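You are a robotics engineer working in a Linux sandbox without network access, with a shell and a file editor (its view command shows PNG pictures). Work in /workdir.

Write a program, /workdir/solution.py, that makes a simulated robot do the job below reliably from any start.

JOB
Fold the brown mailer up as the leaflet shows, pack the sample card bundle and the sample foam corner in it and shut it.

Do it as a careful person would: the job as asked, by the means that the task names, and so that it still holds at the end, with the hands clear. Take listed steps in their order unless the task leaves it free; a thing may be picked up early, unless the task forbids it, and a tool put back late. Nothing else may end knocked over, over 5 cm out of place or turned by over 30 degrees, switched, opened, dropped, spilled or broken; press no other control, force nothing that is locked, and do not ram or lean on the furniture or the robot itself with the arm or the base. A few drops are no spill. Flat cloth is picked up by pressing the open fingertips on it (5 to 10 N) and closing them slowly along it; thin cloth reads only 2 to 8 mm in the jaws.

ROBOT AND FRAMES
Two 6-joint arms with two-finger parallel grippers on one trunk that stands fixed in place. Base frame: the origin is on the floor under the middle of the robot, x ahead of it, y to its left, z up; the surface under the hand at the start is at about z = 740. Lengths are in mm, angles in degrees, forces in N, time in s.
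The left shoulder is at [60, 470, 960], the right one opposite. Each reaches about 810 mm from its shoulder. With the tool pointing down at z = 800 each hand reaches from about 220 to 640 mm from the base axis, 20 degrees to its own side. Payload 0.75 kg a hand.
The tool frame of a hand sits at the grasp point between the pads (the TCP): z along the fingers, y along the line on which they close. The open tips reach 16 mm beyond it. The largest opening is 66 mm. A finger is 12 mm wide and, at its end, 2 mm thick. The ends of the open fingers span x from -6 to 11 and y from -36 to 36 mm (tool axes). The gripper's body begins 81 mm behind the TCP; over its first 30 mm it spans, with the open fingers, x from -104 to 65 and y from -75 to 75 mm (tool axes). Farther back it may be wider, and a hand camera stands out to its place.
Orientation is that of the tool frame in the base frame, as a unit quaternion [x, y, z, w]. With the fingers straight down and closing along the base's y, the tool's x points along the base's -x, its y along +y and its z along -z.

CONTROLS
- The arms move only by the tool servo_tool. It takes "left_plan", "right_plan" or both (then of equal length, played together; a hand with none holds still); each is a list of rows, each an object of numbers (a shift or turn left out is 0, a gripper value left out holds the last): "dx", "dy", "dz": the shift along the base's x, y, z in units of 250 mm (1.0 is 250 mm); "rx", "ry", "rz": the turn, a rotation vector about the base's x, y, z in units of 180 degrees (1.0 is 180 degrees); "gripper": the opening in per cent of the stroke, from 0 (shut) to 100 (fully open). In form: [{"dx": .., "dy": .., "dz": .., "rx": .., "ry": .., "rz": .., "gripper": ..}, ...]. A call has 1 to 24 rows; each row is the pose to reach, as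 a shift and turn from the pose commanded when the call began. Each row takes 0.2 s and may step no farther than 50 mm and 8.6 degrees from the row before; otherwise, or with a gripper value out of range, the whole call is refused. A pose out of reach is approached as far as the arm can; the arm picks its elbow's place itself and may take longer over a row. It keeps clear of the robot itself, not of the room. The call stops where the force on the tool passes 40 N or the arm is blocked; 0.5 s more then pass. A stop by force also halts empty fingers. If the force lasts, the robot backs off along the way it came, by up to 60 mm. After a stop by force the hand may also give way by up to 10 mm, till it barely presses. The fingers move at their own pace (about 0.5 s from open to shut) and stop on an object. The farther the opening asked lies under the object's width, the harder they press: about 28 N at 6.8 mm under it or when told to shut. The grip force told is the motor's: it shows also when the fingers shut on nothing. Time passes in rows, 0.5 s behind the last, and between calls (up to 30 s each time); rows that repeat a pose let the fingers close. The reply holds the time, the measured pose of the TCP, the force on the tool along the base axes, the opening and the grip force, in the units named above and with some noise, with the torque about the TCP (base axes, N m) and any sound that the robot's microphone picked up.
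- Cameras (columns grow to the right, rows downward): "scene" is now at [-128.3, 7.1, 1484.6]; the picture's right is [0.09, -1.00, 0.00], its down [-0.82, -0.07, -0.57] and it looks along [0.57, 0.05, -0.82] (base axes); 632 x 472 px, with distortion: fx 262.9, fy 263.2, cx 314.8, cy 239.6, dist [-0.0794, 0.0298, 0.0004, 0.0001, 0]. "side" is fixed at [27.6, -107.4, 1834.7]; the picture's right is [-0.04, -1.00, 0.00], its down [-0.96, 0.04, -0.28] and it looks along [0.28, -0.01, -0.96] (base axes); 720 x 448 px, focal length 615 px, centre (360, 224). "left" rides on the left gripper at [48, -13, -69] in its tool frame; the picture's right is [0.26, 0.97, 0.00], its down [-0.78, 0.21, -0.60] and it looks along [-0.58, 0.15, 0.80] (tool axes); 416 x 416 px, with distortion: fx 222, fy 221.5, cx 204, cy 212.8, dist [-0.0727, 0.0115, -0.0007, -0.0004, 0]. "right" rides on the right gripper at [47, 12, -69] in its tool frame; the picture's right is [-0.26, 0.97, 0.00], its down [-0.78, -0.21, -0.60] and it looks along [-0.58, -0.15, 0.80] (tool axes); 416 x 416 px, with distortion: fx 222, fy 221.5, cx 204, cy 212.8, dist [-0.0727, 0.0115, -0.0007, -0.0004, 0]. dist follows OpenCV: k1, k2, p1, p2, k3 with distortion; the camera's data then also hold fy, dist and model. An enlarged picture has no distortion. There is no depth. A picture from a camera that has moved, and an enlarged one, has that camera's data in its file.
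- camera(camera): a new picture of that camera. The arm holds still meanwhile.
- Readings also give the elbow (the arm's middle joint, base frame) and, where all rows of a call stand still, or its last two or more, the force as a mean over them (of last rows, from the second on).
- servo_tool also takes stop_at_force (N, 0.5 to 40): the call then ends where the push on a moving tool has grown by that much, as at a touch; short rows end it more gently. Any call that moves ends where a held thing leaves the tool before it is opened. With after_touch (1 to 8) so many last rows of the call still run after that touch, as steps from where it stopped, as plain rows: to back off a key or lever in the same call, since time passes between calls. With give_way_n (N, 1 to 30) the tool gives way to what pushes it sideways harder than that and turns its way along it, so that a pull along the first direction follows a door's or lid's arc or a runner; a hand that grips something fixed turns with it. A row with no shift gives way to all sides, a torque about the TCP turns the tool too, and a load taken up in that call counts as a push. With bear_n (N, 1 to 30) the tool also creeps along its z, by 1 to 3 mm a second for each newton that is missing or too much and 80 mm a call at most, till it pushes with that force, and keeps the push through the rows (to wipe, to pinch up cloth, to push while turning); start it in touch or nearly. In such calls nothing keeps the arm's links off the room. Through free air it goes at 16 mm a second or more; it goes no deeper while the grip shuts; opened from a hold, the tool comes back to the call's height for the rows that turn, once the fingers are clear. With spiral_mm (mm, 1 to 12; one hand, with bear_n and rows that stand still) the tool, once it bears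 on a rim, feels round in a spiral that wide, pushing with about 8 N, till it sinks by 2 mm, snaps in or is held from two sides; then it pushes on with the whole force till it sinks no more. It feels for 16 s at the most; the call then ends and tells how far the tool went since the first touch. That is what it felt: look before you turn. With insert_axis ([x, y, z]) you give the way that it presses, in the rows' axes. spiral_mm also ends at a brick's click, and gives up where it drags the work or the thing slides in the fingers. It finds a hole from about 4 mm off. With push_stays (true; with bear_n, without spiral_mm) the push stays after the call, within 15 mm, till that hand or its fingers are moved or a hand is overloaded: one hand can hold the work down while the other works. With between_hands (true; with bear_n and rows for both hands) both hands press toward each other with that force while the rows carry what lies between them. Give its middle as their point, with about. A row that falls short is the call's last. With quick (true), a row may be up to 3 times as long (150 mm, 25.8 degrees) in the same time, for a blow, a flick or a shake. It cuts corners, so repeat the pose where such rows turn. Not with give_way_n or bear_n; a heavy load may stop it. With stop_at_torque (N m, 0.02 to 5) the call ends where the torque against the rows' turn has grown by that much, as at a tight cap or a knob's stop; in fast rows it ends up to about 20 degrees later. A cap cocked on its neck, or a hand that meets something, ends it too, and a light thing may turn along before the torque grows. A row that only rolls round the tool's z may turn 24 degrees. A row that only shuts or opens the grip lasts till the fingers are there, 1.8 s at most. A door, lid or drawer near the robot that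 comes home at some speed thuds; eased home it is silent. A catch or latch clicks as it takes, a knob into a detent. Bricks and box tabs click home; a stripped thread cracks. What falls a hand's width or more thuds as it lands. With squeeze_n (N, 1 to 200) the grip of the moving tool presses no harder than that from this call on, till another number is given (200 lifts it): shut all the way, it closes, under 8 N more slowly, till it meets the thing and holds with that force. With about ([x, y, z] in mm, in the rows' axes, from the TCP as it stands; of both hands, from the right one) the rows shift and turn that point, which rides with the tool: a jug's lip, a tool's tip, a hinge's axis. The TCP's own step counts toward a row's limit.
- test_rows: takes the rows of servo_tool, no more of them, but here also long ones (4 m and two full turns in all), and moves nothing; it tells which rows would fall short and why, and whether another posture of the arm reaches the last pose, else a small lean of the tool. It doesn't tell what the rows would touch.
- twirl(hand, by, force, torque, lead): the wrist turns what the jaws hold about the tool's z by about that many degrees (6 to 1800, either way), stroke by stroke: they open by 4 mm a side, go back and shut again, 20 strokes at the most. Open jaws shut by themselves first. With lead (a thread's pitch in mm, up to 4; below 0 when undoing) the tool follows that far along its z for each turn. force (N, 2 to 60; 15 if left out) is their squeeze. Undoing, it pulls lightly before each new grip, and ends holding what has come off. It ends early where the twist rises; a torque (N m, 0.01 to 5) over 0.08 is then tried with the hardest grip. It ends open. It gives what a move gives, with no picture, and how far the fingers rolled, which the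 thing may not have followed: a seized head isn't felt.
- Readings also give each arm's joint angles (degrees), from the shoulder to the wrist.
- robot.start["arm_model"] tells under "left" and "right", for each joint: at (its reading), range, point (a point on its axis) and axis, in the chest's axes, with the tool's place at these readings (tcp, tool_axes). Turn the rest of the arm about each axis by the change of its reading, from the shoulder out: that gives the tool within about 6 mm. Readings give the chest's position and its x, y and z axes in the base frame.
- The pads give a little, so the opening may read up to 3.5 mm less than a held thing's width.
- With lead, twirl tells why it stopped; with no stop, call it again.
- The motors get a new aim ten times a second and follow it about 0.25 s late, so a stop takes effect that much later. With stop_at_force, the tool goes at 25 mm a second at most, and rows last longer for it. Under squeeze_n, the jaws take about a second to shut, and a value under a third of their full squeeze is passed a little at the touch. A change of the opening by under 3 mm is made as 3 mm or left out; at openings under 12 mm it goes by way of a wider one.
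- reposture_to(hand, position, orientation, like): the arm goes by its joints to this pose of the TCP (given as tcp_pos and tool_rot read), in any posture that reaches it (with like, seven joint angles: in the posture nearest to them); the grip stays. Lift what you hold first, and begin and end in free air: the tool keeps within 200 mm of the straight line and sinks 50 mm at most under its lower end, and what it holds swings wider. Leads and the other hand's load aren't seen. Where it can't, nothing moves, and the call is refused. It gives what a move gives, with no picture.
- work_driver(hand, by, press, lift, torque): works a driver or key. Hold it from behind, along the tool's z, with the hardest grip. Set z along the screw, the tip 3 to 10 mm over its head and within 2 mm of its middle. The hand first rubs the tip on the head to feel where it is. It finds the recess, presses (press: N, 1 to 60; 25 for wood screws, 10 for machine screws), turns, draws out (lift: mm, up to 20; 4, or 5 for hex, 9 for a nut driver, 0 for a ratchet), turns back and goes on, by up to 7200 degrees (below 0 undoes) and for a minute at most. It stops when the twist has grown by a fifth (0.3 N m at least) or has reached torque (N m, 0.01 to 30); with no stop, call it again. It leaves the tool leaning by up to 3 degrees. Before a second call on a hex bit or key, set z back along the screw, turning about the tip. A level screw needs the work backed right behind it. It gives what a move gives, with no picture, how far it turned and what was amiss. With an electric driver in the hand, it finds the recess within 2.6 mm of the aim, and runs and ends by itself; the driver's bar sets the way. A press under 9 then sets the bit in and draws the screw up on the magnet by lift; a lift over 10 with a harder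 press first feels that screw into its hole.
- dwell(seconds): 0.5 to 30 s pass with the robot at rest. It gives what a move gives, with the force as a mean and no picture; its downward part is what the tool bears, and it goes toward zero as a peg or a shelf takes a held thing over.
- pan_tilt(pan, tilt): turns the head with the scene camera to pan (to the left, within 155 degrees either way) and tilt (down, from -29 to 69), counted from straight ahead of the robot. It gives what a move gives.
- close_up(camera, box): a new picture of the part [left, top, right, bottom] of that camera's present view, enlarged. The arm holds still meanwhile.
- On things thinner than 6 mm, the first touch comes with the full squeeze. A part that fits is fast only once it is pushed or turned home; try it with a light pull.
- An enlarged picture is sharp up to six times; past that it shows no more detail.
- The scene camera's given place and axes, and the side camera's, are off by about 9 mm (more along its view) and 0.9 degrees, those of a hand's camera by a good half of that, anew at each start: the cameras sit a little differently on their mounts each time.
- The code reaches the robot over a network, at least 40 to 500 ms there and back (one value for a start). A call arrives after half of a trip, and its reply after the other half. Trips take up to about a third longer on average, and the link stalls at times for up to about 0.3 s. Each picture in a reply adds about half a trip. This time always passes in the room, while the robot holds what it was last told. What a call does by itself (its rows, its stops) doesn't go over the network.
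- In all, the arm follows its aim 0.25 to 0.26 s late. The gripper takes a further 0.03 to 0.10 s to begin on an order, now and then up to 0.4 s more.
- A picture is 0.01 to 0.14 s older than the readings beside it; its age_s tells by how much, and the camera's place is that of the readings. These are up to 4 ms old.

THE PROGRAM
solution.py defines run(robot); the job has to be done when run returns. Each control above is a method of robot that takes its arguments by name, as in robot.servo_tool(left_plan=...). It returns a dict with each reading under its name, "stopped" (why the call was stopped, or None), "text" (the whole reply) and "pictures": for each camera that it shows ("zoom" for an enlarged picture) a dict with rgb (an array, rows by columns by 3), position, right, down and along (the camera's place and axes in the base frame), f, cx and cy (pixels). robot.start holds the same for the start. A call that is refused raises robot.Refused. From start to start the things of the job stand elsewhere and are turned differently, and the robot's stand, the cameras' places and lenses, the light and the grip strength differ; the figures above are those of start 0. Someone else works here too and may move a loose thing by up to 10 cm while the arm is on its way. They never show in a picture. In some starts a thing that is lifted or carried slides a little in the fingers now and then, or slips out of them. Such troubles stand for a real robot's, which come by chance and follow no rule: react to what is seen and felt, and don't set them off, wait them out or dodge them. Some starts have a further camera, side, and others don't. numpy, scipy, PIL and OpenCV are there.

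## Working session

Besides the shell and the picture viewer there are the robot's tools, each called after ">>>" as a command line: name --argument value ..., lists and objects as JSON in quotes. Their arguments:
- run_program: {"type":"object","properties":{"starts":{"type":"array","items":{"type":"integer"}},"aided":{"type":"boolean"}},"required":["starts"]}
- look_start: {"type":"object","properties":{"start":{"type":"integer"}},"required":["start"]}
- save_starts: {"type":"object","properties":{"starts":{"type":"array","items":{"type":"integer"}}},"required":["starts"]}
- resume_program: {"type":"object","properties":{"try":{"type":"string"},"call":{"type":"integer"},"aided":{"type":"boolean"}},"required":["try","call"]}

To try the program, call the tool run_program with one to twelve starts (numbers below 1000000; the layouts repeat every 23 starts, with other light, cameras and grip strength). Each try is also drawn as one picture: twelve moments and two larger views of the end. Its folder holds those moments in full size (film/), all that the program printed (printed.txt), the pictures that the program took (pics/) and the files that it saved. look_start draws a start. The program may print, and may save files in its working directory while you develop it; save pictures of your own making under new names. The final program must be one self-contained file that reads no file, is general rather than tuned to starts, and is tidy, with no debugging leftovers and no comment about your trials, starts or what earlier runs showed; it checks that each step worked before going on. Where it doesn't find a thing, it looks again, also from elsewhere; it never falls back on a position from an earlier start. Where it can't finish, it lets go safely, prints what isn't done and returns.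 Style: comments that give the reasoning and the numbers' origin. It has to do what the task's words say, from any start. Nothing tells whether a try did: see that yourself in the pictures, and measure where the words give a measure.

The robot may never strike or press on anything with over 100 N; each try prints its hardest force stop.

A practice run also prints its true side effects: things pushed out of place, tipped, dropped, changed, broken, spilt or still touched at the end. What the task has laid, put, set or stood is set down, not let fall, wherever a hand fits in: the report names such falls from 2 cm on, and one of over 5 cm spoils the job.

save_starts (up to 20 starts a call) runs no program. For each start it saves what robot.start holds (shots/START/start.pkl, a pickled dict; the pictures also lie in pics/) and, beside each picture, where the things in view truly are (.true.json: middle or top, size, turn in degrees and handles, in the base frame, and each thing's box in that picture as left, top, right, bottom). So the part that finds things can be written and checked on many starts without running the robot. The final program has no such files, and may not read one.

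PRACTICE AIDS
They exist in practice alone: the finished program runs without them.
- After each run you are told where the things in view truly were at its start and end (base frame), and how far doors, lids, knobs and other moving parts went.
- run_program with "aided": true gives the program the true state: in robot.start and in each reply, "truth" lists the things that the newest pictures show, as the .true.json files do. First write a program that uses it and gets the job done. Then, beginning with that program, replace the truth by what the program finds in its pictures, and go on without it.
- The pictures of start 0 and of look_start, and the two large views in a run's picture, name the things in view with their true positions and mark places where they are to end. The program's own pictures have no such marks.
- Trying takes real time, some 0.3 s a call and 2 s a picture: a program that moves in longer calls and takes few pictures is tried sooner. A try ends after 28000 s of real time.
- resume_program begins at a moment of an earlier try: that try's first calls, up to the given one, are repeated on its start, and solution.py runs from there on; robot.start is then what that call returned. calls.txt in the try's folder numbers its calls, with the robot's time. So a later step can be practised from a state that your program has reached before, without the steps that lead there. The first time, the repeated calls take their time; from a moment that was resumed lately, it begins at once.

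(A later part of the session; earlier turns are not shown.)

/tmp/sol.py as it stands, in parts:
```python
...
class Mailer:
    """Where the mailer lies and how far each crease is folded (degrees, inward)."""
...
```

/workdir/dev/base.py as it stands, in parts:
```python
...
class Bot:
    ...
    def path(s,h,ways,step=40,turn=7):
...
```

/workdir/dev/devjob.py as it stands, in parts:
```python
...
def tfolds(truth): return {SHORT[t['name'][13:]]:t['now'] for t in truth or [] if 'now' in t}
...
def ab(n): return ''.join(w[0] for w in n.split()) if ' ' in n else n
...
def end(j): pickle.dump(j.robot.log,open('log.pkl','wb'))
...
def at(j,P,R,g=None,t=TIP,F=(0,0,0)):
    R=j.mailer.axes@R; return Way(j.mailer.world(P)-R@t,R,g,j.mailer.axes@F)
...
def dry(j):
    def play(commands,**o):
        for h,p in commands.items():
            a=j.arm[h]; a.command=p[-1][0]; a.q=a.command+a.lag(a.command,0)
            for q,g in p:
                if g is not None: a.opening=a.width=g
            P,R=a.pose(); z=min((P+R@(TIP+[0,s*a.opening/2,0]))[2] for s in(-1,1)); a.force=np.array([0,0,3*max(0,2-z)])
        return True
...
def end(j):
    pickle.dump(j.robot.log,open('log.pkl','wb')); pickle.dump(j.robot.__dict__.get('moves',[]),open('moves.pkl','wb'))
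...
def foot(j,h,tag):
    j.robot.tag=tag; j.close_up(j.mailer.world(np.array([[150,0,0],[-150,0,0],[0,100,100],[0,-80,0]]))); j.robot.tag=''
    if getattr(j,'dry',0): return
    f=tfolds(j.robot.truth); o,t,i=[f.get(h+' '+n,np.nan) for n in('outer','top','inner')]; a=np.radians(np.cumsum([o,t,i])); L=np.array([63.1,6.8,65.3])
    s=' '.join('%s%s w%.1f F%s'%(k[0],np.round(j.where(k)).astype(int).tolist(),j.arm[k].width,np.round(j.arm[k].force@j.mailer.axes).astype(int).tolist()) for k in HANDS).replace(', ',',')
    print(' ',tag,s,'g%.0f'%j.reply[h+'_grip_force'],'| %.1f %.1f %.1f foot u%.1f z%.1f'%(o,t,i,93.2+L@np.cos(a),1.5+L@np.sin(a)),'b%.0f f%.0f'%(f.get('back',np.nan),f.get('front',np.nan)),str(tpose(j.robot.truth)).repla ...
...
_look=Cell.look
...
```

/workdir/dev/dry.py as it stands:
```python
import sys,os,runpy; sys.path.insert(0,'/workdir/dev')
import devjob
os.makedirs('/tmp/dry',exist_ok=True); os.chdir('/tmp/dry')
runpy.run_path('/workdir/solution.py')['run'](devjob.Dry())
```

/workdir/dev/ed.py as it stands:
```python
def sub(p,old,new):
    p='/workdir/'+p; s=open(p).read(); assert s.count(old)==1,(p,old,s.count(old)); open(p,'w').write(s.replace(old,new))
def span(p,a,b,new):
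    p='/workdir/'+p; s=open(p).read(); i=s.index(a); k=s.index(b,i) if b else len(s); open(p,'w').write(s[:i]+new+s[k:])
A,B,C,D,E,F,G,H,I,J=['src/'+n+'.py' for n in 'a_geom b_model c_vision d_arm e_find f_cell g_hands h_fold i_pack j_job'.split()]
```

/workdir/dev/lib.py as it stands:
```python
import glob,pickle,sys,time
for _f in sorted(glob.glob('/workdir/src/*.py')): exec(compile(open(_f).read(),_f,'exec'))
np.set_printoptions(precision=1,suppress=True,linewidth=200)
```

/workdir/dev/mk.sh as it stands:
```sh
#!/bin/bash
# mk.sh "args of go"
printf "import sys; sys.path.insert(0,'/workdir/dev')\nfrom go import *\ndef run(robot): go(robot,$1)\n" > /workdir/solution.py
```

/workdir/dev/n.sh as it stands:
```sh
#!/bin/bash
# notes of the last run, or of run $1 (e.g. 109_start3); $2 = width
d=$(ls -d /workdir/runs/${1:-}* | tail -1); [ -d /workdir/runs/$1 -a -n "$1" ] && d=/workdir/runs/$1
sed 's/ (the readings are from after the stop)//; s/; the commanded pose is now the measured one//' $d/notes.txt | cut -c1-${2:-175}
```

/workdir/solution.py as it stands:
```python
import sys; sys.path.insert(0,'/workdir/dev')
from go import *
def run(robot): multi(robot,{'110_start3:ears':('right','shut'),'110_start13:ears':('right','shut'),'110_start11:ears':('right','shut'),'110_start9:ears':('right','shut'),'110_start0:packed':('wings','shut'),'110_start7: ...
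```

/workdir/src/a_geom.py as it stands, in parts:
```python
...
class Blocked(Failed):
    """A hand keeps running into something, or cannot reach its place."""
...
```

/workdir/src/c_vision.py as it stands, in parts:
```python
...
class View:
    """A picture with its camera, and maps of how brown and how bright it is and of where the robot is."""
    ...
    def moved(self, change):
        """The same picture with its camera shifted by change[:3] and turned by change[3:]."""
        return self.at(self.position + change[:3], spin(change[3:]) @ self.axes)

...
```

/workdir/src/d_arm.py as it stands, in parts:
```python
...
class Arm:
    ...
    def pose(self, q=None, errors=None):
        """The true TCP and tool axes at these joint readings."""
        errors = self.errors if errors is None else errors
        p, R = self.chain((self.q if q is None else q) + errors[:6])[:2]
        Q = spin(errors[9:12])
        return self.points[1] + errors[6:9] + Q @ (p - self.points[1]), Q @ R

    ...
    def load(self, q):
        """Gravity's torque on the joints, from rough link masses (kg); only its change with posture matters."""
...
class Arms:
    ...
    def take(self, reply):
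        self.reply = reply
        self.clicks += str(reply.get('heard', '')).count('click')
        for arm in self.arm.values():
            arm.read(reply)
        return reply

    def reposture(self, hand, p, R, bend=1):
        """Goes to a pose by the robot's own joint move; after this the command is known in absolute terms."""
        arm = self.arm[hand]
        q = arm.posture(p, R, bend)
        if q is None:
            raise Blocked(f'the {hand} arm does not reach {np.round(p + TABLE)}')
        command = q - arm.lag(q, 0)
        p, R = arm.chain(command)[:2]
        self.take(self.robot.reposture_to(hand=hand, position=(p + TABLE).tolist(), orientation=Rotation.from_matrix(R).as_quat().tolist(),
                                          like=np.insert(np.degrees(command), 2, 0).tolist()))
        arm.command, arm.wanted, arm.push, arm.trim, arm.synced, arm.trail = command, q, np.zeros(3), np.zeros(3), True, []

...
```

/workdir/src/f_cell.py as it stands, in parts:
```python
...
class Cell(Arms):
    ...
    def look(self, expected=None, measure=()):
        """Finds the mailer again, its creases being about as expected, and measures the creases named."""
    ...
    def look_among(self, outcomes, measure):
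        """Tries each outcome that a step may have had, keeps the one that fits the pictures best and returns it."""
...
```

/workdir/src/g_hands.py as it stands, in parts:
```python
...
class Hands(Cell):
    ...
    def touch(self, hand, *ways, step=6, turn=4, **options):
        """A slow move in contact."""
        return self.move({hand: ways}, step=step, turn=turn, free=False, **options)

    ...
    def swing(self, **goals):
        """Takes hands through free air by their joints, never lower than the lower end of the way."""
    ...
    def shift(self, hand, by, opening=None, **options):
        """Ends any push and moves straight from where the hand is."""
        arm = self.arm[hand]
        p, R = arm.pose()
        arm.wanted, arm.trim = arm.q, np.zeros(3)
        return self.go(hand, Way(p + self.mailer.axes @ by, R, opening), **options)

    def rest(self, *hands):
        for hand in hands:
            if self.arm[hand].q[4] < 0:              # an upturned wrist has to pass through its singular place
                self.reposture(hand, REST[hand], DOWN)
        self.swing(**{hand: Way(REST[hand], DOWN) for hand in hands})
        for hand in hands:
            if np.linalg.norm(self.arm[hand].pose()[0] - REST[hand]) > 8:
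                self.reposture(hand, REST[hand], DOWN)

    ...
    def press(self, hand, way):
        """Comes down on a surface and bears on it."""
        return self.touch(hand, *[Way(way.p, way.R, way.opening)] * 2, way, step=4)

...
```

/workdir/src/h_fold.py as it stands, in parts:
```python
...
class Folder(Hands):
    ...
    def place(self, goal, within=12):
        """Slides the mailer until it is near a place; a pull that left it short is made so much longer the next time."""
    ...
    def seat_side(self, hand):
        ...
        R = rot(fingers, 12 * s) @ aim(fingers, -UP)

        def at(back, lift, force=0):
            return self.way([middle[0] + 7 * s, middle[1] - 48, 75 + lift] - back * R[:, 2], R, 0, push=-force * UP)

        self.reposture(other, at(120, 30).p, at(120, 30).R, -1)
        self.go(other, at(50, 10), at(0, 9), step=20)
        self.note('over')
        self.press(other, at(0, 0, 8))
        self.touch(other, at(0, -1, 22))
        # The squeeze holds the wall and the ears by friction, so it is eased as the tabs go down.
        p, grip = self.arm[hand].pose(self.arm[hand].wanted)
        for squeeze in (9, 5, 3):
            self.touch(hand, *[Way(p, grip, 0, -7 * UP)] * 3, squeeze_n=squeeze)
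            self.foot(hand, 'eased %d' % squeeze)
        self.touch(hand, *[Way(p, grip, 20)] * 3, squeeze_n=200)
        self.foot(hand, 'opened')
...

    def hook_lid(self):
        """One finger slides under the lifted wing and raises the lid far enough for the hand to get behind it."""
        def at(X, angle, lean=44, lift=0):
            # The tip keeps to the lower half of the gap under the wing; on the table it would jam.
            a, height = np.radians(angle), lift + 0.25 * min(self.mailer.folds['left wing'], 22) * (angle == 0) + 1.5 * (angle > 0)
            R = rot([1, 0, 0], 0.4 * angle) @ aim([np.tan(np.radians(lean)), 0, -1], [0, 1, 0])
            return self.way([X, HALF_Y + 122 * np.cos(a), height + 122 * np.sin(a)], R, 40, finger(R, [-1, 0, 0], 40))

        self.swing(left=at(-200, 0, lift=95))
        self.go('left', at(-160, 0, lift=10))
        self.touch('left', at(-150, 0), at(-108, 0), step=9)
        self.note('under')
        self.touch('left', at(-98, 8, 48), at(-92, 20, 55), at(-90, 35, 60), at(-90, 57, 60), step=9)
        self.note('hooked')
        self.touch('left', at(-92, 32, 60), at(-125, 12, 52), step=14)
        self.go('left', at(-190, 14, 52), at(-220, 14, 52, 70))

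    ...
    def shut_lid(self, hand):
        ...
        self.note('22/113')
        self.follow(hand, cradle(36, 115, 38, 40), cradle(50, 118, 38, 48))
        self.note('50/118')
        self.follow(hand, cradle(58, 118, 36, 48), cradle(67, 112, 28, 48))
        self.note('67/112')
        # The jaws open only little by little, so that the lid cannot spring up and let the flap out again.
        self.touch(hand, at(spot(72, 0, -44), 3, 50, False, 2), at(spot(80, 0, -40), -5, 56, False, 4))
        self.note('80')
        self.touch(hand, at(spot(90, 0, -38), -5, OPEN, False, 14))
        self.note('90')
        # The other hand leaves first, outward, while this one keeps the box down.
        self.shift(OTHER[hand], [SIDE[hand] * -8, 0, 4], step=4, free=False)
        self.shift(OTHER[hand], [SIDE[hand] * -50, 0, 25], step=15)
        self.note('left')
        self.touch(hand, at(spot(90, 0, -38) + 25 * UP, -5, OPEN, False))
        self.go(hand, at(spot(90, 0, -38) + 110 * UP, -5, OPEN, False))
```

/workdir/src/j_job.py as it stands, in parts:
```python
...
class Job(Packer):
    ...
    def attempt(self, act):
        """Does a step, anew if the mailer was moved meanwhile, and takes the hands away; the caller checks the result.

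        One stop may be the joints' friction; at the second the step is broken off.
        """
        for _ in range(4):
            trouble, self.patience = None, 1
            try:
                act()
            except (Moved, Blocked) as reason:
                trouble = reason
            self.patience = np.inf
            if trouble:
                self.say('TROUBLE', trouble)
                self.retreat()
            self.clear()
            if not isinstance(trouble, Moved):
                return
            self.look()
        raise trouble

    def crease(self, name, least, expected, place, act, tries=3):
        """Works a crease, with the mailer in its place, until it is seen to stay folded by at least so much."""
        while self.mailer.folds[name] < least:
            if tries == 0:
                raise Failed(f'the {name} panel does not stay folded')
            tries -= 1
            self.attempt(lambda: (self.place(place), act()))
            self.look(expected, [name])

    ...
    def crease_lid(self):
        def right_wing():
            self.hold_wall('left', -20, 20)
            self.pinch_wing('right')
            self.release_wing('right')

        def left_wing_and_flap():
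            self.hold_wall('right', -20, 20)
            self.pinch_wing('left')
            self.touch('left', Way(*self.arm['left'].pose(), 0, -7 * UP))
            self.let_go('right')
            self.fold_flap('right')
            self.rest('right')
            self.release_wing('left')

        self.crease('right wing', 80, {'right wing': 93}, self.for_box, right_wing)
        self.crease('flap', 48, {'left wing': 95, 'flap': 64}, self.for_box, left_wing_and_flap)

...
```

```bash
cd /workdir; dev/n.sh 111_start3 180 | grep -v "raised\|under\|^#.*~ [lr]t=\|pick\|gripped\|load\|down"; echo; dev/n.sh 112_start0 180; ls -la --time-style=full-iso runs/111_start3/notes.txt runs/112_start0/notes.txt runs/111_start3/ck_right.pkl runs/111_start3/ck_shut.pkl
```

```text
    drag (-125, 35, 5) (125, 35, 5)
#412 look 392 9 -91 (-5 +1 -0 t0)  
#434 look 391 10 -91 (-5 +1 +0 t0) ro=33/33 
#435 look 391 10 -91 (-5 +1 +0 t0) back=44/nan 
  clamped l[-91,19,19] w2 F[-2,-4,23] | back=91 flap=0 front=80 lbe=89 lw=11 lid=-11 rbe=86 [393,10,-89,0] 
  roll 74 l[-91,18,17] w2 F[-1,-1,26] r[81,11,64] w41 F[3,-3,2] | back=92 lbe=89 lw=10 rbe=89 ri=87 ro=85 rt=8 [393,10,-89,0] 
  roll 61 l[-91,19,17] w2 F[-1,-2,27] r[77,13,54] w38 F[1,-2,6] | back=92 lbe=89 lw=12 rbe=90 ri=107 ro=90 rt=10 [393,10,-89,0] 
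STOP 451 stopped in row 4 (right hand): the held thing left the tool
  roll 89 l[-92,19,17] w2 F[-1,-3,26] r[86,11,48] w14 F[-3,4,9] | back=92 lbe=89 lw=11 rbe=90 rfe=90 ri=128 ro=90 rt=30 [392,10,-89,0] 
  over l[97,-39,81] w0 F[-2,-1,0] r[90,10,46] w8 F[0,1,12] | back=88 flap=0 lid=-3 rbe=90 ri=121 ro=90 rt=58 [393,9,-90,0]  c[-432, 18, 8] yaw62 t0 f[381, -29, 8] yaw-25 t0
  eased 9 l[98,-39,74] w0.0 F[-1,-2,26] r[91,11,44] w8.4 F[-1,2,10] g10 | 90.2 64.5 115.3 foot u86.8 z2.2 b88 f82 [393,9,-90,0]
  eased 5 l[97,-39,73] w0.0 F[1,-1,26] r[90,10,44] w8.8 F[-3,2,8] g7 | 90.1 68.4 111.6 foot u86.9 z1.8 b82 f82 [393,9,-90,0]
  eased 3 l[97,-39,73] w0.0 F[-1,-1,27] r[91,10,41] w9.2 F[-4,4,5] g4 | 90.1 72.0 108.1 foot u86.8 z1.4 b82 f82 [393,9,-91,0]
  opened l[97,-39,71] w0.0 F[0,0,26] r[90,10,47] w20.0 F[1,2,-1] g0 | 90.1 78.0 101.2 foot u85.6 z0.7 b83 f83 [393,9,-91,0]
HEARD 469 click, click
  pressed 24 l[97,-39,72] w0.0 F[0,0,29] r[89,11,47] w20.0 F[-1,-1,-1] g0 | 90.1 79.8 99.4 foot u85.6 z0.5 b83 f83 [393,9,-91,0]
  pressed 26 l[97,-40,72] w0.0 F[-1,-2,33] r[89,11,47] w20.0 F[-1,-1,-1] g0 | 90.4 82.7 97.6 foot u86.8 z0.1 b87 f88 [393,9,-91,0]
  pressed 28 l[97,-40,72] w0.0 F[0,-1,36] r[89,11,47] w20.0 F[0,0,-1] g0 | 90.4 82.7 97.6 foot u86.8 z0.1 b87 f88 [393,9,-91,0]
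#483 look 390 9 -90 (-3 +0 +1 t0) rw=3/-1 
    misfits 0.11 192.43 142.6 163.37
#500 look 389 6 -90 (-3 -0 +1 t0)  
CK right 500
  roll 74 l[-81,13,64] w41 F[-2,-2,2] r[47,3,3] w0 F[-3,2,29] | lbe=89 li=87 lo=85 lt=8 ri=86 [392,5,-91,0] 
  roll 61 l[-79,13,50] w38 F[-1,-2,3] r[47,3,3] w0 F[-5,3,28] | lbe=90 li=112 lo=90 lt=11 ri=86 [392,5,-91,0] 
  roll 89 l[-86,12,46] w13 F[3,4,7] r[47,3,3] w0 F[-4,2,29] | lbe=90 li=134 lo=90 lt=28 ri=86 [392,5,-91,0] 
  over l[-90,10,43] w8 F[1,1,8] r[-94,-38,82] w0 F[2,0,2] | back=87 lbe=90 lfe=90 li=121 lo=90 lt=58 lid=-3 ri=86 [390,5,-90,1]  c[-435, 25, 8] yaw61 t0 f[377, -31, 8] yaw-26 t0
HEARD 539 click, click
  eased 9 l[-90,9,40] w8.8 F[3,3,4] r[-95,-39,71] w0.0 F[-5,2,26] g10 | 90.4 80.5 99.9 foot u87.0 z0.4 b88 f88 [391,6,-89,0]
  eased 5 l[-91,9,40] w9.2 F[2,2,5] r[-95,-39,71] w0.0 F[-6,3,27] g7 | 90.4 81.0 99.3 foot u86.8 z0.3 b88 f89 [391,6,-89,0]
  eased 3 l[-90,10,41] w9.2 F[2,2,5] r[-95,-39,71] w0.0 F[-5,2,26] g4 | 90.4 81.2 99.1 foot u86.8 z0.3 b88 f89 [391,6,-89,0]
  opened l[-86,12,50] w20.4 F[1,1,-2] r[-95,-39,71] w0.0 F[-2,1,27] g0 | 90.4 81.3 99.0 foot u86.8 z0.3 b88 f89 [391,6,-89,0]
  pressed 24 l[-86,13,50] w20.4 F[0,1,-1] r[-95,-39,71] w0.0 F[-1,-1,29] g0 | 90.4 81.3 99.0 foot u86.8 z0.3 b89 f89 [391,6,-89,0]
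  pressed 26 l[-86,13,50] w20.4 F[1,2,-2] r[-95,-39,71] w0.0 F[-3,0,32] g0 | 90.4 82.9 97.4 foot u86.8 z0.1 b89 f89 [391,6,-89,0]
  pressed 28 l[-86,13,50] w20.4 F[1,2,0] r[-95,-39,71] w0.0 F[-3,0,32] g0 | 90.4 82.9 97.4 foot u86.8 z0.1 b89 f89 [391,6,-89,0]
#560 look 388 6 -89 (-4 +1 -0 t0) lw=22/18 
    misfits 0.0 103.14 40.44 38.52
#573 look 387 9 -89 (-4 +1 -0 t0)  
CK left 573
    drag (-75, -24, 65) (75, -24, 65)
#583 look 341 9 -89 (-3 +1 +0 t0)  
#584 look 342 9 -89 (-2 +1 +0 t0)  
#596 look 341 9 -89 (-3 +1 +0 t0)  
  over l[-26,1,80] w49 F[-3,-1,0] | back=89 li=85 lt=95 lw=18 lid=-2 ri=86 [344,8,-89,0]  c[-26, 6, 86] yaw1 t0 f[381, 5, 8] yaw-27 t0
    inspected [-24.9   2.6   0. ] 2.09 0.89
  pushed l[-8,1,12] w0 F[4,2,1] | back=89 li=86 ri=86 [345,9,-89,0]  c[-37, 8, 11] yaw-0 t0 f[381, 5, 8] yaw-27 t0
#614 look 342 10 -89 (-3 +1 +0 t0)  
#626 look 342 10 -89 (-3 +1 +0 t0)  
  over r[11,1,80] w16 F[2,-2,1] | li=86 lid=-2 ri=86 rw=-1 [345,9,-89,0]  c[-37, 8, 11] yaw-0 t0 f[34, -5, 85] yaw-1 t0
    inspected [32.8 -9.8  0. ] 0.68 0.77
#639 look 343 13 -89 (-3 +1 +0 t0)  
CK packed 639
  45 l[-76,-21,62] w0 F[-1,0,24] r[109,44,89] w35 F[4,4,1] | li=85 lt=95 lw=18 ri=86 rw=29 [341,12,-92,0] 
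  85 l[-76,-21,62] w0 F[0,0,24] r[83,42,98] w54 F[2,-2,0] | li=86 lt=95 lw=18 lid=-0 ri=86 rw=103 [339,11,-93,0] 
  132 l[-76,-21,62] w0 F[1,1,24] r[58,53,103] w49 F[3,-1,1] | li=85 lt=95 lw=18 lid=-5 ri=86 rw=148 [339,12,-92,0] 
  pinched l[-77,-20,62] w0 F[0,0,26] r[48,54,102] w7 F[4,-3,1] | li=85 lt=95 lw=18 lid=-1 ri=86 rw=172 [344,14,-89,0] 
#674 look 342 15 -90 (-2 +1 -1 t0) rw=104/95 
  45 l[-110,45,89] w36 F[-2,3,0] r[77,-19,63] w0 F[-1,1,24] | li=86 lw=44 ri=85 rt=95 rw=95 [343,14,-89,0] 
  85 l[-83,41,95] w54 F[-3,-2,0] r[77,-20,63] w0 F[-1,1,24] | li=86 lw=94 ri=85 rt=95 rw=95 [342,14,-88,0] 
  132 l[-58,53,105] w48 F[-4,-2,0] r[77,-20,63] w0 F[-1,1,25] | li=86 lw=138 lid=-6 ri=85 rt=95 rw=95 [342,13,-88,0] 
  pinched l[-50,58,105] w6 F[-4,-4,2] r[77,-20,63] w0 F[-1,1,25] | li=86 lw=172 ri=85 rt=95 rw=95 [345,12,-90,0] 
  75 l[-50,55,104] w6 F[0,0,12] | flap=83 li=86 lw=172 lid=5 rt=94 rw=95 [345,11,-90,2] 
  118 l[-50,56,104] w6 F[0,0,11] r[15,15,153] w0 F[-1,0,4] | flap=122 li=86 lw=172 rt=94 rw=95 [346,11,-90,1] 
#727 look 351 8 -92 (-2 +1 -0 t0) flap=61/nan ~ rw=104/95
CK wings 727
  0/104 l[-87,-9,67] w0 F[1,3,20] r[14,39,162] w49 F[4,-3,1] | flap=105 li=86 lw=104 lid=4 rt=94 rw=95 [353,7,-92,0] 
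  22/113 l[-87,-8,67] w0 F[4,4,19] r[13,7,141] w42 F[-2,2,4] | flap=113 li=86 lw=103 lid=23 rt=94 rw=95 [353,7,-92,0] 
  50/118 l[-87,-8,67] w0 F[3,4,19] r[13,-16,101] w46 F[4,-7,7] | flap=115 li=86 lw=103 lid=54 ri=85 rt=94 rw=95 [353,7,-92,0] 
  67/112 l[-88,-9,66] w0 F[3,4,19] r[15,-20,85] w51 F[0,-1,9] | flap=115 li=86 lw=103 lid=64 ri=85 rt=94 rw=95 [354,7,-92,0] 
STOP 751 stopped in row 3 (right hand): the held thing left the tool
  80 l[-87,-9,66] w0 F[5,4,20] r[24,-36,67] w56 F[0,0,4] | flap=88 li=86 lw=103 lid=91 rt=94 rw=95 [355,8,-93,0] 
  90 l[-88,-9,66] w0 F[6,5,19] r[23,-38,67] w65 F[4,-1,34] | flap=88 li=86 lw=103 lid=92 rw=95 [356,9,-92,0] 
  left l[-147,-12,90] w0 F[0,2,-2] r[23,-38,67] w66 F[5,-2,34] | flap=88 li=86 lid=92 ri=85 rw=95 [356,9,-92,0] 
#764 look 348 7 -93 (-3 +1 +0 t0)  ~ rw=104/95
    shut? 0.95 0.0 0.16
CK shut 764

  45 l[-76,-20,62] w0 F[-1,0,26] r[108,42,90] w35 F[3,3,-1] | li=85 lt=95 ri=86 rw=38 [344,18,-92,2] 
  85 l[-76,-20,63] w0 F[1,2,24] r[84,41,97] w54 F[2,-1,0] | li=85 lt=95 ri=86 rw=93 [341,17,-94,2] 
  132 l[-76,-21,63] w0 F[1,1,24] r[56,52,104] w48 F[3,-2,0] | li=85 lt=95 lid=-6 ri=86 rw=145 [342,17,-93,2] 
  pinched l[-77,-20,63] w0 F[1,1,25] r[46,52,101] w6 F[4,-2,2] | li=85 lt=95 ri=86 rw=172 [346,20,-91,1] 
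#654 look 342 17 -91 (-3 -5 -0 t0) rw=104/94 
  45 l[-109,44,88] w36 F[-2,3,0] r[77,-20,62] w0 F[0,1,24] | li=86 lw=50 ri=86 rt=95 rw=94 [344,23,-90,0] 
  85 l[-84,43,96] w54 F[-3,0,-1] r[77,-20,62] w0 F[0,2,24] | li=86 lw=94 lid=3 ri=86 rt=95 rw=94 [344,23,-90,0] 
  132 l[-57,53,104] w48 F[-2,-2,0] r[77,-20,62] w0 F[0,2,24] | li=86 lw=136 ri=86 rt=95 rw=94 [344,23,-90,0] 
  pinched l[-48,56,104] w7 F[-4,-2,3] r[77,-20,62] w0 F[1,1,25] | li=86 lw=172 ri=86 rt=95 rw=94 [346,22,-91,0] 
  75 l[-48,52,102] w9 F[-4,-3,12] | flap=68 li=86 lw=172 lid=16 rw=94 [346,21,-91,4] 
  118 l[-47,53,102] w7 F[-1,0,10] r[14,12,151] w0 F[0,-1,2] | flap=124 li=86 lw=172 lid=2 rw=94 [346,21,-91,0] 
#709 look 348 10 -94 (-4 -6 -0 t0) flap=65/nan ~ rw=104/94
CK wings 709
  0/104 l[-88,-10,67] w0 F[1,2,20] r[15,40,161] w49 F[-2,-1,4] | flap=109 li=86 lw=104 lid=3 rw=94 [352,16,-94,0] 
  22/113 l[-88,-10,67] w0 F[0,2,20] r[16,10,141] w42 F[-2,-1,4] | flap=115 li=86 lw=104 lid=24 rw=94 [352,16,-94,0] 
STOP 727 stopped in row 1 (right hand): the held thing left the tool
  50/118 l[-88,-9,67] w0 F[0,1,21] r[13,-13,102] w47 F[2,-6,8] | flap=115 li=86 lw=103 lid=53 ri=86 rw=94 [353,16,-94,0] 
  67/112 l[-88,-9,67] w0 F[-1,1,23] r[15,-20,84] w49 F[-2,-2,5] | flap=114 li=86 lt=94 lw=103 lid=66 ri=86 rw=94 [355,16,-93,0] 
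  80 l[-88,-10,67] w0 F[-1,1,22] r[22,-27,76] w56 F[0,1,6] | flap=96 li=86 lt=94 lw=103 lid=82 rw=93 [355,16,-93,0] 
  90 l[-88,-10,67] w0 F[0,3,21] r[23,-33,67] w66 F[1,2,26] | flap=88 li=86 lt=94 lw=103 lid=91 rw=89 [355,16,-93,0] 
  left l[-146,-11,92] w0 F[0,0,-2] r[24,-32,66] w66 F[2,1,23] | flap=88 li=86 lid=91 ri=86 rw=89 [355,16,-93,0] 
#747 look 346 8 -94 (-4 -6 -0 t0)  
    shut? 0.95 0.0 0.16
CK shut 747
-rw-r--r-- 1 agent agent 14260 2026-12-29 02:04:48.340386760 +0000 runs/111_start3/ck_right.pkl
-rw-r--r-- 1 agent agent 13900 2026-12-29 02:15:40.481034489 +0000 runs/111_start3/ck_shut.pkl
-rw-r--r-- 1 agent agent  8066 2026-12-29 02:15:40.481034489 +0000 runs/111_start3/notes.txt
-rw-r--r-- 1 agent agent  2192 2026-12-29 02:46:22.525104475 +0000 runs/112_start0/notes.txt
```

```bash
cd /workdir/dev; cat > /tmp/e1.py <<'E'
from ed import *
span(H,"        self.press(other, at(0, 0, 8))","    def hook_lid",'''        clicks, self.patience = self.clicks, self.patience + 1
        self.press(other, at(0, 0, 8))
        self.touch(other, at(0, -1, 22))
        # The squeeze holds the wall and the ears by friction, so it is eased as the tabs go down into their slots.
        p, grip = self.arm[hand].pose(self.arm[hand].wanted)
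        for squeeze in (9, 5, 3):
            self.touch(hand, *[Way(p, grip, 0, -7 * UP)] * 3, squeeze_n=squeeze)
        self.foot(hand, 'eased')
        self.touch(hand, *[Way(p, grip, 20)] * 3, squeeze_n=200)
        self.foot(hand, 'opened')
        # The readings run some 6 N above the push, and the robot stops at 40 N.
        for force in (25, 28, 31, 34):
            if self.clicks > clicks or not self.touch(other, at(0, -2, force)):
                break
            self.foot(hand, 'pressed %d' % force)
        self.shift(other, 7 * UP, step=6, free=False)
        self.go(other, at(50, 6), at(120, 30))

''')
sub(H,"-5, OPEN, False, 14))","-5, OPEN, False, 11))")
span(G,"    def rest(self","        for hand in hands:\n            if np.linalg.norm",'''    def rest(self, *hands):
        """An upturned wrist has to pass through its singular place, which only the robot's own joint move can do."""
        upright = {hand: Way(REST[hand], DOWN) for hand in hands if self.arm[hand].q[4] > 0}
        if upright:
            self.swing(**upright)
''')
sub(D,'''        self.take(self.robot.reposture_to(hand=hand, position=(p + TABLE).tolist(), orientation=Rotation.from_matrix(R).as_quat().tolist(),
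                                          like=np.insert(np.degrees(command), 2, 0).tolist()))
''','''        try:
            self.take(self.robot.reposture_to(hand=hand, position=(p + TABLE).tolist(), like=np.insert(np.degrees(command), 2, 0).tolist(),
                                              orientation=Rotation.from_matrix(R).as_quat().tolist()))
        except self.robot.Refused as reason:
            raise Blocked(f'the {hand} arm finds no way to {np.round(p + TABLE)}') from reason
''')
sub(J,"def crease(self, name, least, expected, place, act, tries=3):","def crease(self, name, least, expected, place, act, tries=3, also=()):")
sub(J,"self.look(expected, [name])","self.look(expected, [*also, name])")
sub(J,"self.for_box, right_wing)","self.for_box, right_wing, 4, ['lid'])")
sub(J,"self.for_box, left_wing_and_flap)","self.for_box, left_wing_and_flap, 4, ['lid', 'left wing'])")
E
PYTHONPATH=. python3 /tmp/e1.py; cd ..; cat > dev/t69.py <<'E'
import sys,pickle,glob,numpy as np
sys.path.insert(0,'/workdir/dev'); sys.path.insert(0,'/workdir')
from devjob import *
import devjob
for d in sorted(glob.glob('/workdir/runs/11*_start*')):
    try: L=pickle.load(open(d+'/log.pkl','rb'))
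    except Exception: continue
    for k,(c,p) in enumerate(L):
        if p['tag'] not in('look:flap','look:right wing') or c!='scene_zoom' or (k+1<len(L) and L[k+1][0]=='scene'): continue
        if p['mailer'][3]['left top']<50: continue
        v=View(p,p.get('gains',(1,1,1))).moved(p['scene_error']); g=Mailer(*p['guess'])
        j=object.__new__(Cell); before=L[k-2][1]['mailer'] if L[k-1][0]=='scene' else p['mailer']
        j.mailer=Mailer(*p['mailer'][:3],before[3]); j.overview=v; j.close_up=lambda P:v; j.scene=lambda:v
        M=['lid','left wing','flap'] if 'flap' in p['tag'] else ['lid','right wing']
        devjob._look(j,{n:g.folds[n] for n in M[1:]},M); f=tfolds(p['truth'])
        print(d[-11:],p['n'],' '.join('%s=%.0f/%.0f'%(ab(n),j.mailer.folds[n],f.get(n,np.nan)) for n in M+['back']))
E
python3 dev/t69.py
```

```text
/110_start0 659 lid=7/nan rw=19/17 back=89/nan
/110_start0 703 lid=7/nan rw=27/26 back=89/nan
/110_start0 743 lid=3/nan rw=92/94 back=85/nan
/110_start0 795 lid=-1/nan lw=108/104 flap=60/nan back=91/nan
/110_start1 645 lid=5/nan rw=21/21 back=90/nan
/110_start1 684 lid=2/nan rw=92/94 back=86/nan
/110_start1 738 lid=-0/nan lw=108/104 flap=59/nan back=90/nan
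110_start10 663 lid=1/nan rw=19/16 back=87/nan
110_start10 677 lid=5/nan rw=18/16 back=90/nan
110_start17 625 lid=-3/nan rw=108/97 back=89/nan
110_start17 675 lid=-1/nan lw=112/104 flap=64/nan back=91/nan
/110_start4 622 lid=-2/nan rw=108/94 back=88/nan
/110_start4 671 lid=-3/nan lw=108/104 flap=64/nan back=92/nan
/110_start7 631 lid=13/nan rw=20/21 back=82/nan
/110_start7 675 lid=7/nan rw=37/37 back=90/nan
/110_start7 701 lid=1/nan rw=100/96 back=88/nan
/110_start7 749 lid=-1/nan lw=100/27 flap=62/nan back=80/nan
/110_start8 615 lid=8/nan rw=18/16 back=89/nan
/110_start8 660 lid=11/nan rw=25/24 back=87/nan
/110_start8 703 lid=2/nan rw=108/95 back=87/nan
/110_start8 755 lid=4/nan lw=23/24 flap=60/nan back=89/nan
/111_start3 674 lid=2/nan rw=104/95 back=86/nan
/111_start3 727 lid=1/nan lw=116/104 flap=61/nan back=90/nan
/112_start0 654 lid=-2/nan rw=104/94 back=88/nan
/112_start0 709 lid=-1/nan lw=112/104 flap=61/nan back=90/nan
```

```bash
cd /workdir; sed -i 's/devjob._look(j,{n:g.folds\[n\] for n in M\[1:\]},M)/devjob._look(j,{},M)/' dev/t69.py; python3 dev/t69.py
```

```text
/110_start0 659 lid=7/nan rw=19/17 back=89/nan
/110_start0 703 lid=7/nan rw=27/26 back=89/nan
/110_start0 743 lid=3/nan rw=92/94 back=85/nan
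/110_start0 795 lid=36/nan lw=-4/104 flap=-4/nan back=88/nan
/110_start1 645 lid=12/nan rw=20/21 back=84/nan
/110_start1 684 lid=43/nan rw=81/94 back=88/nan
/110_start1 738 lid=25/nan lw=112/104 flap=8/nan back=89/nan
110_start10 663 lid=1/nan rw=19/16 back=87/nan
110_start10 677 lid=6/nan rw=17/16 back=89/nan
110_start17 625 lid=0/nan rw=108/97 back=87/nan
110_start17 675 lid=52/nan lw=82/104 flap=84/nan back=83/nan
/110_start4 622 lid=-2/nan rw=108/94 back=87/nan
/110_start4 671 lid=107/nan lw=88/104 flap=-4/nan back=90/nan
/110_start7 631 lid=12/nan rw=20/21 back=84/nan
/110_start7 675 lid=7/nan rw=37/37 back=90/nan
/110_start7 701 lid=3/nan rw=100/96 back=87/nan
/110_start7 749 lid=14/nan lw=21/27 flap=-1/nan back=82/nan
/110_start8 615 lid=11/nan rw=16/16 back=86/nan
/110_start8 660 lid=9/nan rw=24/24 back=89/nan
/110_start8 703 lid=44/nan rw=128/95 back=86/nan
/110_start8 755 lid=40/nan lw=85/24 flap=-3/nan back=90/nan
/111_start3 674 lid=3/nan rw=104/95 back=86/nan
/111_start3 727 lid=44/nan lw=97/104 flap=115/nan back=85/nan
/112_start0 654 lid=-2/nan rw=104/94 back=88/nan
/112_start0 709 lid=128/nan lw=35/104 flap=128/nan back=88/nan
```

```bash
cd /workdir; cat > dev/t69.py <<'E'
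import sys,pickle,glob,numpy as np
sys.path.insert(0,'/workdir/dev'); sys.path.insert(0,'/workdir')
from devjob import *
import devjob
for d in sorted(glob.glob('/workdir/runs/11*_start*')):
    try: L=pickle.load(open(d+'/log.pkl','rb')); room=pickle.load(open(sorted(glob.glob(d+'/ck_*.pkl'))[-1],'rb'))['job']['room']
    except Exception: continue
    for k,(c,p) in enumerate(L):
        if p['tag'] not in('look:flap','look:right wing') or c!='scene_zoom' or (k+1<len(L) and L[k+1][0]=='scene'): continue
        if p['mailer'][3]['left top']<50: continue
        v=View(p,p.get('gains',(1,1,1))).moved(p['scene_error']); g=Mailer(*p['guess'])
        j=object.__new__(Cell); before=L[k-2][1]['mailer'] if L[k-1][0]=='scene' else p['mailer']; j.room=room
        j.mailer=Mailer(*p['mailer'][:3],before[3]); j.overview=v; j.close_up=lambda P:v; j.scene=lambda:v; j.look=lambda e,m:devjob._look(j,e,m); j.say=lambda *a:print(np.round(a[1:]),end=' ')
        M=['left wing','flap'] if 'flap' in p['tag'] else ['right wing']
        O=[{'left wing':100,'flap':62},{'left wing':100,'lid':8},{'lid':10}] if 'flap' in p['tag'] else [{'right wing':95},{'lid':8}]
        j.look_among(O,M); f=tfolds(p['truth'])
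        print(d[-11:],p['n'],' '.join('%s=%.0f/%.0f'%(ab(n),j.mailer.folds[n],f.get(n,np.nan)) for n in M+['lid','back']))
E
python3 dev/t69.py
```

```text
[0. 0.] /110_start0 659 rw=19/17 lid=6/nan back=89/nan
[0. 0.] /110_start0 703 rw=27/26 lid=7/nan back=89/nan
[0. 0.] /110_start0 743 rw=92/94 lid=2/nan back=86/nan
[0. 0. 0.] /110_start0 795 lw=108/104 flap=65/nan lid=-2/nan back=91/nan
[0. 0.] /110_start1 645 rw=21/21 lid=5/nan back=90/nan
[0. 0.] /110_start1 684 rw=92/94 lid=1/nan back=87/nan
[0. 0. 0.] /110_start1 738 lw=108/104 flap=64/nan lid=-1/nan back=91/nan
[0. 0.] 110_start10 663 rw=19/16 lid=2/nan back=86/nan
[0. 0.] 110_start10 677 rw=17/16 lid=6/nan back=90/nan
[0. 0.] 110_start17 625 rw=108/97 lid=-2/nan back=88/nan
[13.  0.  0.] 110_start17 675 lw=128/104 flap=20/nan lid=9/nan back=90/nan
[0. 0.] /110_start4 622 rw=108/94 lid=-5/nan back=89/nan
[0. 0. 0.] /110_start4 671 lw=116/104 flap=69/nan lid=-6/nan back=94/nan
[1. 1.] /110_start7 631 rw=21/21 lid=13/nan back=82/nan
[0. 0.] /110_start7 675 rw=37/37 lid=7/nan back=90/nan
[0. 0.] /110_start7 701 rw=100/96 lid=2/nan back=87/nan
[22.  0. 10.] /110_start7 749 lw=27/27 flap=1/nan lid=7/nan back=90/nan
[0. 0.] /110_start8 615 rw=18/16 lid=9/nan back=89/nan
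[0. 0.] /110_start8 660 rw=25/24 lid=9/nan back=89/nan
[0. 0.] /110_start8 703 rw=108/95 lid=1/nan back=88/nan
[ 0. 68.  0.] /110_start8 755 lw=24/24 flap=64/nan lid=3/nan back=89/nan
[0. 0.] /111_start3 674 rw=104/95 lid=0/nan back=88/nan
[0. 0. 9.] /111_start3 727 lw=120/104 flap=64/nan lid=0/nan back=90/nan
[0. 0.] /112_start0 654 rw=104/94 lid=-3/nan back=89/nan
[0. 0. 0.] /112_start0 709 lw=112/104 flap=67/nan lid=-2/nan back=91/nan
```

```bash
cd /workdir/dev; cat > /tmp/e1.py <<'E'
from ed import *
sub(J,"tries=3, also=()):","tries=4):")
sub(J,'''            self.attempt(lambda: (self.place(place), act()))
            self.look(expected, [*also, name])''','''            done = self.attempt(lambda: (self.place(place), act()))
            self.look(expected if done else {}, [name])''')
sub(J,", 4, ['lid'])",")")
sub(J,", 4, ['lid', 'left wing'])",")")
sub(J,"{'left wing': 95, 'flap': 64}","{'left wing': 100, 'flap': 64}")
sub(J,'''            if not isinstance(trouble, Moved):
                return
''','''            if not isinstance(trouble, Moved):
                return trouble is None
''')
sub(J,'"""Does a step, anew if the mailer was moved meanwhile, and takes the hands away; the caller checks the result.','"""Does a step, anew if the mailer was moved meanwhile, and takes the hands away; True if it ran to its end.')
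E
PYTHONPATH=. python3 /tmp/e1.py; cd ..; dev/mk.sh "cheat=False"; ST=2 python3 dev/dry.py 2>&1 | grep -v "^   !" | tail -14
```

```text
== cal
    park card bundle 7.25 [370. 440.   0.] -0.3
== space
== back
== front
== ears
== right
== left
    load card bundle 8.32
    load foam corner 12.44
== packed
FAILED the right wing panel does not stay folded
FAILED the right wing panel does not stay folded
```

```bash
cd /workdir; sed -i 's/if g is not None: a.opening=a.width=g/if g is not None: a.opening=g; a.width=max(g,6)/' dev/devjob.py; ST=2 python3 dev/dry.py 2>&1 | grep -v "^   !" | tail -3; ST=9 python3 dev/dry.py 2>&1 | tail -30; cat solution.py
```

```text
== wings
== shut
DONE
   ! raise_front:268 touch:40 arms=3(d405/d405);
   ! overfold_front:281 go:36 l deck=10(rail);
   ! overfold_front:282 touch:40 l deck=9(rail);
   ! overfold_front:284 touch:40 arms=14(d405/d405);
   ! overfold_front:286 touch:40 arms=15(d405/d405);
== front
== ears
   ! act:139 seat_side:200 arms=16(f+/rail); l q5=2;
   ! seat_side:201 go:36 arms=8(rail/rail);
   ! seat_side:205 touch:40 arms=9(rail/rail);
   ! shift:69 go:36 arms=8(rail/rail);
   ! seat_side:219 go:36 arms=15(f-/d405);
   ! clear:30 rest:78 l q5=1;
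== right
   ! roll_side:175 touch:40 arms=14(rail/rail);
   ! roll_side:177 touch:40 arms=8(rail/rail);
   ! shift:69 go:36 arms=16(rail/rail);
   ! act:139 seat_side:200 r q5=1;
   ! seat_side:201 go:36 arms=8(rail/rail);
   ! seat_side:205 touch:40 arms=9(rail/rail);
   ! shift:69 go:36 arms=8(rail/rail);
   ! seat_side:219 go:36 arms=15(d405/f+);
   ! clear:30 rest:78 r q5=0;
== left
    load card bundle 10.02
    load foam corner 0.22
== packed
== wings
== shut
DONE
import sys; sys.path.insert(0,'/workdir/dev')
from go import *
def run(robot): go(robot,cheat=False)
```

>>> run_program --starts '[2,5,9,12,13,14,15,16,18,19,20,21]' --aided true

```text
start 2: the program ran to its end; ended at 1260 s after 711 calls; force stops 0; side effects: none; picture: runs/113_start2/film.png
truly, at the start (base frame, mm): brown mailer middle [254.0, -22.0, 741.0], turned -71.0 degrees; sample card bundle middle [280.0, 314.0, 748.0], turned 172.0 degrees; brown mailer inside top [257.0, -21.0, 743.0], turned -71.0 degrees; sample foam corner middle [371.0, -319.0, 748.0], turned 179.0 degrees; brown mailer right inner wall middle [315.0, -207.0, 741.0], turned to 0.0 degrees (shut 90.0, open 0.0); brown mailer right back ear middle [372.0, -104.0, 741.0], turned to 0.0 degrees (shut 90.0, open 0.0); brown mailer right wall top middle [304.0, -174.0, 741.0], turned to 0.0 degrees (shut 90.0, open 0.0); brown mailer left back ear middle [299.0, 114.0, 741.0], turned to 0.0 degrees (shut 90.0, open 0.0); brown mailer right outer wall middle [293.0, -141.0, 741.0], turned to -0.0 degrees (shut 90.0, open 0.0); brown mailer left lid wing middle [386.0, 133.0, 741.0], turned to 0.0 degrees (shut 90.0, open 0.0); brown mailer right lid wing middle [453.0, -67.0, 741.0],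 turned to 0.0 degrees (shut 90.0, open 0.0); brown mailer left outer wall middle [214.0, 96.0, 741.0], turned to -0.0 degrees (shut 90.0, open 0.0); brown mailer left wall top middle [203.0, 129.0, 741.0], turned to 0.0 degrees (shut 90.0, open 0.0); brown mailer left inner wall middle [192.0, 162.0, 741.0], turned to 0.0 degrees (shut 90.0, open 0.0); mailer leaflet middle [581.0, -322.0, 873.0], turned -94.0 degrees; brown mailer back wall middle [337.0, 6.0, 741.0], turned to -0.0 degrees (shut 90.0, open 0.0)
truly, at the end (base frame, mm): brown mailer middle [351.0, 9.0, 741.0], turned -89.0 degrees; sample card bundle middle [355.0, 48.0, 751.0], turned 85.0 degrees; brown mailer inside top [355.0, 9.0, 743.0], turned -89.0 degrees; sample foam corner middle [341.0, -24.0, 751.0], turned -90.0 degrees; mailer leaflet middle [581.0, -322.0, 873.0], turned -94.0 degrees; brown mailer left wall top middle [350.0, 99.0, 804.0], turned to 93.9 degrees (shut 90.0, open 0.0); brown mailer left outer wall middle [350.0, 102.0, 773.0], turned to 89.6 degrees (shut 90.0, open 0.0); brown mailer left front ear middle [318.0, 99.0, 772.0], turned to 89.5 degrees (shut 90.0, open 0.0); brown mailer right wall top middle [352.0, -81.0, 804.0], turned to 93.8 degrees (shut 90.0, open 0.0); brown mailer left inner wall middle [350.0, 95.0, 773.0], turned to 85.4 degrees (shut 90.0, open 0.0); brown mailer left back ear middle [381.0, 99.0, 771.0], turned to 89.5 degrees (shut 90.0, open 0.0); brown mailer left lid wing middle [351.0, 86.0, 780.0], turned to 103.2 degrees (shut 90.0, open 0.0); brown mailer right outer wall middle [352.0, -85.0, 773.0], turned to 89.6 degrees (shut 90.0, open 0.0); brown mailer right inner wall middle [352.0, -78.0, 773.0], turned to 85.5 degrees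 (shut 90.0, open 0.0); brown mailer right lid wing middle [353.0, -71.0, 779.0], turned to 95.0 degrees (shut 90.0, open 0.0); brown mailer right back ear middle [383.0, -81.0, 771.0], turned to 89.5 degrees (shut 90.0, open 0.0)
truly, parts that move: brown mailer right inner wall turns from 90 (shut) to 0 (open) degrees: 0 at the start, 0 to 131.3 on the way, 85.5 at the end; brown mailer right back ear turns from 90 (shut) to 0 (open) degrees: 0 at the start, -4.5 to 156 on the way, 89.5 at the end; brown mailer right wall top turns from 90 (shut) to 0 (open) degrees: 0 at the start, -0.6 to 95 on the way, 93.8 at the end; brown mailer left back ear turns from 90 (shut) to 0 (open) degrees: 0 at the start, -1.2 to 156.5 on the way, 89.5 at the end; brown mailer right outer wall turns from 90 (shut) to 0 (open) degrees: -0 at the start, -0.1 to 90.5 on the way, 89.6 at the end; brown mailer left lid wing turns from 90 (shut) to 0 (open) degrees: 0 at the start, 0 to 172 on the way, 103.2 at the end; brown mailer right lid wing turns from 90 (shut) to 0 (open) degrees: 0 at the start, -1.5 to 172 on the way, 95 at the end; brown mailer left outer wall turns from 90 (shut) to 0 (open) degrees: -0 at the start, -0 to 90.5 on the way, 89.6 at the end
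DONE

start 5: the program ran to its end; ended at 1344 s after 763 calls; force stops 0; side effects: none; picture: runs/113_start5/film.png
truly, at the start (base frame, mm): brown mailer middle [347.0, -48.0, 741.0], turned -77.0 degrees; sample card bundle middle [448.0, 329.0, 748.0], turned -13.0 degrees; brown mailer inside top [351.0, -47.0, 743.0], turned -77.0 degrees; sample foam corner middle [416.0, -348.0, 748.0], turned -65.0 degrees; brown mailer right wall top middle [382.0, -204.0, 741.0], turned to 0.0 degrees (shut 90.0, open 0.0); brown mailer right outer wall middle [375.0, -170.0, 741.0], turned to -0.0 degrees (shut 90.0, open 0.0); brown mailer right inner wall middle [390.0, -237.0, 741.0], turned to 0.0 degrees (shut 90.0, open 0.0); brown mailer right back ear middle [457.0, -141.0, 741.0], turned to 0.0 degrees (shut 90.0, open 0.0); brown mailer right front ear middle [288.0, -179.0, 741.0], turned to -0.0 degrees (shut 90.0, open 0.0); brown mailer left wall top middle [313.0, 108.0, 741.0], turned to 0.0 degrees (shut 90.0, open 0.0); brown mailer right lid wing middle [541.0, -112.0, 741.0], turned to 0.0 degrees (shut 90.0, open 0.0); brown mailer left inner wall middle [305.0, 142.0, 741.0], turned to 0.0 degrees (shut 90.0, open 0.0); brown mailer back wall middle [433.0, -29.0, 741.0], turned to -0.0 degrees (shut 90.0, open 0.0); brown mailer left outer wall middle [320.0, 74.0, 741.0], turned to -0.0 degrees (shut 90.0, open 0.0); brown mailer left back ear middle [407.0, 83.0, 741.0], turned to 0.0 degrees (shut 90.0, open 0.0); brown mailer front wall middle [262.0, -67.0, 741.0], turned to 0.0 degrees (shut 90.0, open 0.0)
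truly, at the end (base frame, mm): brown mailer middle [349.0, 4.0, 741.0], turned -96.0 degrees; sample card bundle middle [355.0, 42.0, 751.0], turned -99.0 degrees; brown mailer inside top [352.0, 4.0, 743.0], turned -96.0 degrees; brown mailer left wall top middle [358.0, 94.0, 804.0], turned to 94.0 degrees (shut 90.0, open 0.0); brown mailer right wall top middle [339.0, -86.0, 804.0], turned to 94.2 degrees (shut 90.0, open 0.0); brown mailer left front ear middle [327.0, 97.0, 772.0], turned to 89.5 degrees (shut 90.0, open 0.0); brown mailer left outer wall middle [358.0, 97.0, 773.0], turned to 89.6 degrees (shut 90.0, open 0.0); brown mailer left inner wall middle [358.0, 90.0, 773.0], turned to 85.4 degrees (shut 90.0, open 0.0); brown mailer right outer wall middle [339.0, -89.0, 773.0], turned to 89.6 degrees (shut 90.0, open 0.0); brown mailer right front ear middle [307.0, -82.0, 772.0], turned to 89.5 degrees (shut 90.0, open 0.0); brown mailer left lid wing middle [358.0, 80.0, 780.0], turned to 103.2 degrees (shut 90.0, open 0.0); brown mailer left back ear middle [389.0, 90.0, 771.0], turned to 89.5 degrees (shut 90.0, open 0.0); brown mailer right back ear middle [370.0, -89.0, 771.0], turned to 89.5 degrees (shut 90.0, open 0.0); brown mailer right inner wall middle [339.0, -82.0, 773.0], turned to 85.1 degrees (shut 90.0, open 0.0); brown mailer right lid wing middle [341.0, -76.0, 779.0], turned to 94.8 degrees (shut 90.0, open 0.0); brown mailer lid middle [349.0, 4.0, 802.0], turned to 91.4 degrees (shut 90.0, open 0.0)
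truly, parts that move: brown mailer right wall top turns from 90 (shut) to 0 (open) degrees: 0 at the start, -1.1 to 95 on the way, 94.2 at the end; brown mailer right outer wall turns from 90 (shut) to 0 (open) degrees: -0 at the start, -0 to 90.5 on the way, 89.6 at the end; brown mailer right inner wall turns from 90 (shut) to 0 (open) degrees: 0 at the start, 0 to 130.2 on the way, 85.1 at the end; brown mailer right back ear turns from 90 (shut) to 0 (open) degrees: 0 at the start, -2.7 to 155.2 on the way, 89.5 at the end; brown mailer right front ear turns from 90 (shut) to 0 (open) degrees: -0 at the start, -70.3 to 167.8 on the way, 89.5 at the end; brown mailer left wall top turns from 90 (shut) to 0 (open) degrees: 0 at the start, -5.2 to 95 on the way, 94 at the end; brown mailer right lid wing turns from 90 (shut) to 0 (open) degrees: 0 at the start, -1.8 to 172 on the way, 94.8 at the end; brown mailer left inner wall turns from 90 (shut) to 0 (open) degrees: 0 at the start, 0 to 136.4 on the way, 85.4 at the end
DONE

start 9: the program ran to its end; ended at 1269 s after 739 calls; force stops 0; side effects: none; picture: runs/113_start9/film.png
truly, at the start (base frame, mm): brown mailer middle [311.0, -40.0, 741.0], turned -162.0 degrees; sample card bundle middle [613.0, 189.0, 748.0], turned 93.0 degrees; brown mailer inside top [312.0, -43.0, 743.0], turned -162.0 degrees; sample foam corner middle [239.0, -383.0, 748.0], turned 166.0 degrees; mailer leaflet middle [296.0, -602.0, 873.0], turned -135.0 degrees; brown mailer tuck flap middle [389.0, -285.0, 741.0], turned to -0.0 degrees (shut 90.0, open 0.0); brown mailer lid middle [364.0, -206.0, 741.0], turned to -0.0 degrees (shut 90.0, open 0.0); brown mailer right lid wing middle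 [264.0, -238.0, 741.0], turned to 0.0 degrees (shut 90.0, open 0.0); brown mailer left lid wing middle [464.0, -174.0, 741.0], turned to 0.0 degrees (shut 90.0, open 0.0)
truly, at the end (base frame, mm): brown mailer middle [343.0, -47.0, 741.0], turned -93.0 degrees; sample card bundle middle [347.0, -8.0, 751.0], turned 83.0 degrees; brown mailer inside top [347.0, -48.0, 743.0], turned -93.0 degrees; sample foam corner middle [339.0, -82.0, 751.0], turned -93.0 degrees; mailer leaflet middle [296.0, -602.0, 873.0], turned -135.0 degrees; brown mailer right wall top middle [338.0, -137.0, 804.0], turned to 93.7 degrees (shut 90.0, open 0.0); brown mailer right outer wall middle [338.0, -141.0, 773.0], turned to 89.6 degrees (shut 90.0, open 0.0); brown mailer right front ear middle [306.0, -135.0, 772.0], turned to 89.5 degrees (shut 90.0, open 0.0); brown mailer right inner wall middle [338.0, -134.0, 773.0], turned to 85.6 degrees (shut 90.0, open 0.0); brown mailer right back ear middle [369.0, -139.0, 771.0], turned to 89.5 degrees (shut 90.0, open 0.0); brown mailer right lid wing middle [340.0, -127.0, 779.0], turned to 94.2 degrees (shut 90.0, open 0.0); brown mailer lid middle [344.0, -47.0, 802.0], turned to 91.3 degrees (shut 90.0, open 0.0); brown mailer left wall top middle [349.0, 43.0, 804.0], turned to 93.6 degrees (shut 90.0, open 0.0); brown mailer left front ear middle [317.0, 45.0, 772.0], turned to 89.5 degrees (shut 90.0, open 0.0); brown mailer left outer wall middle [349.0, 46.0, 773.0], turned to 89.6 degrees (shut 90.0, open 0.0); brown mailer front wall middle [287.0, -44.0, 773.0], turned to 89.3 degrees (shut 90.0, open 0.0)
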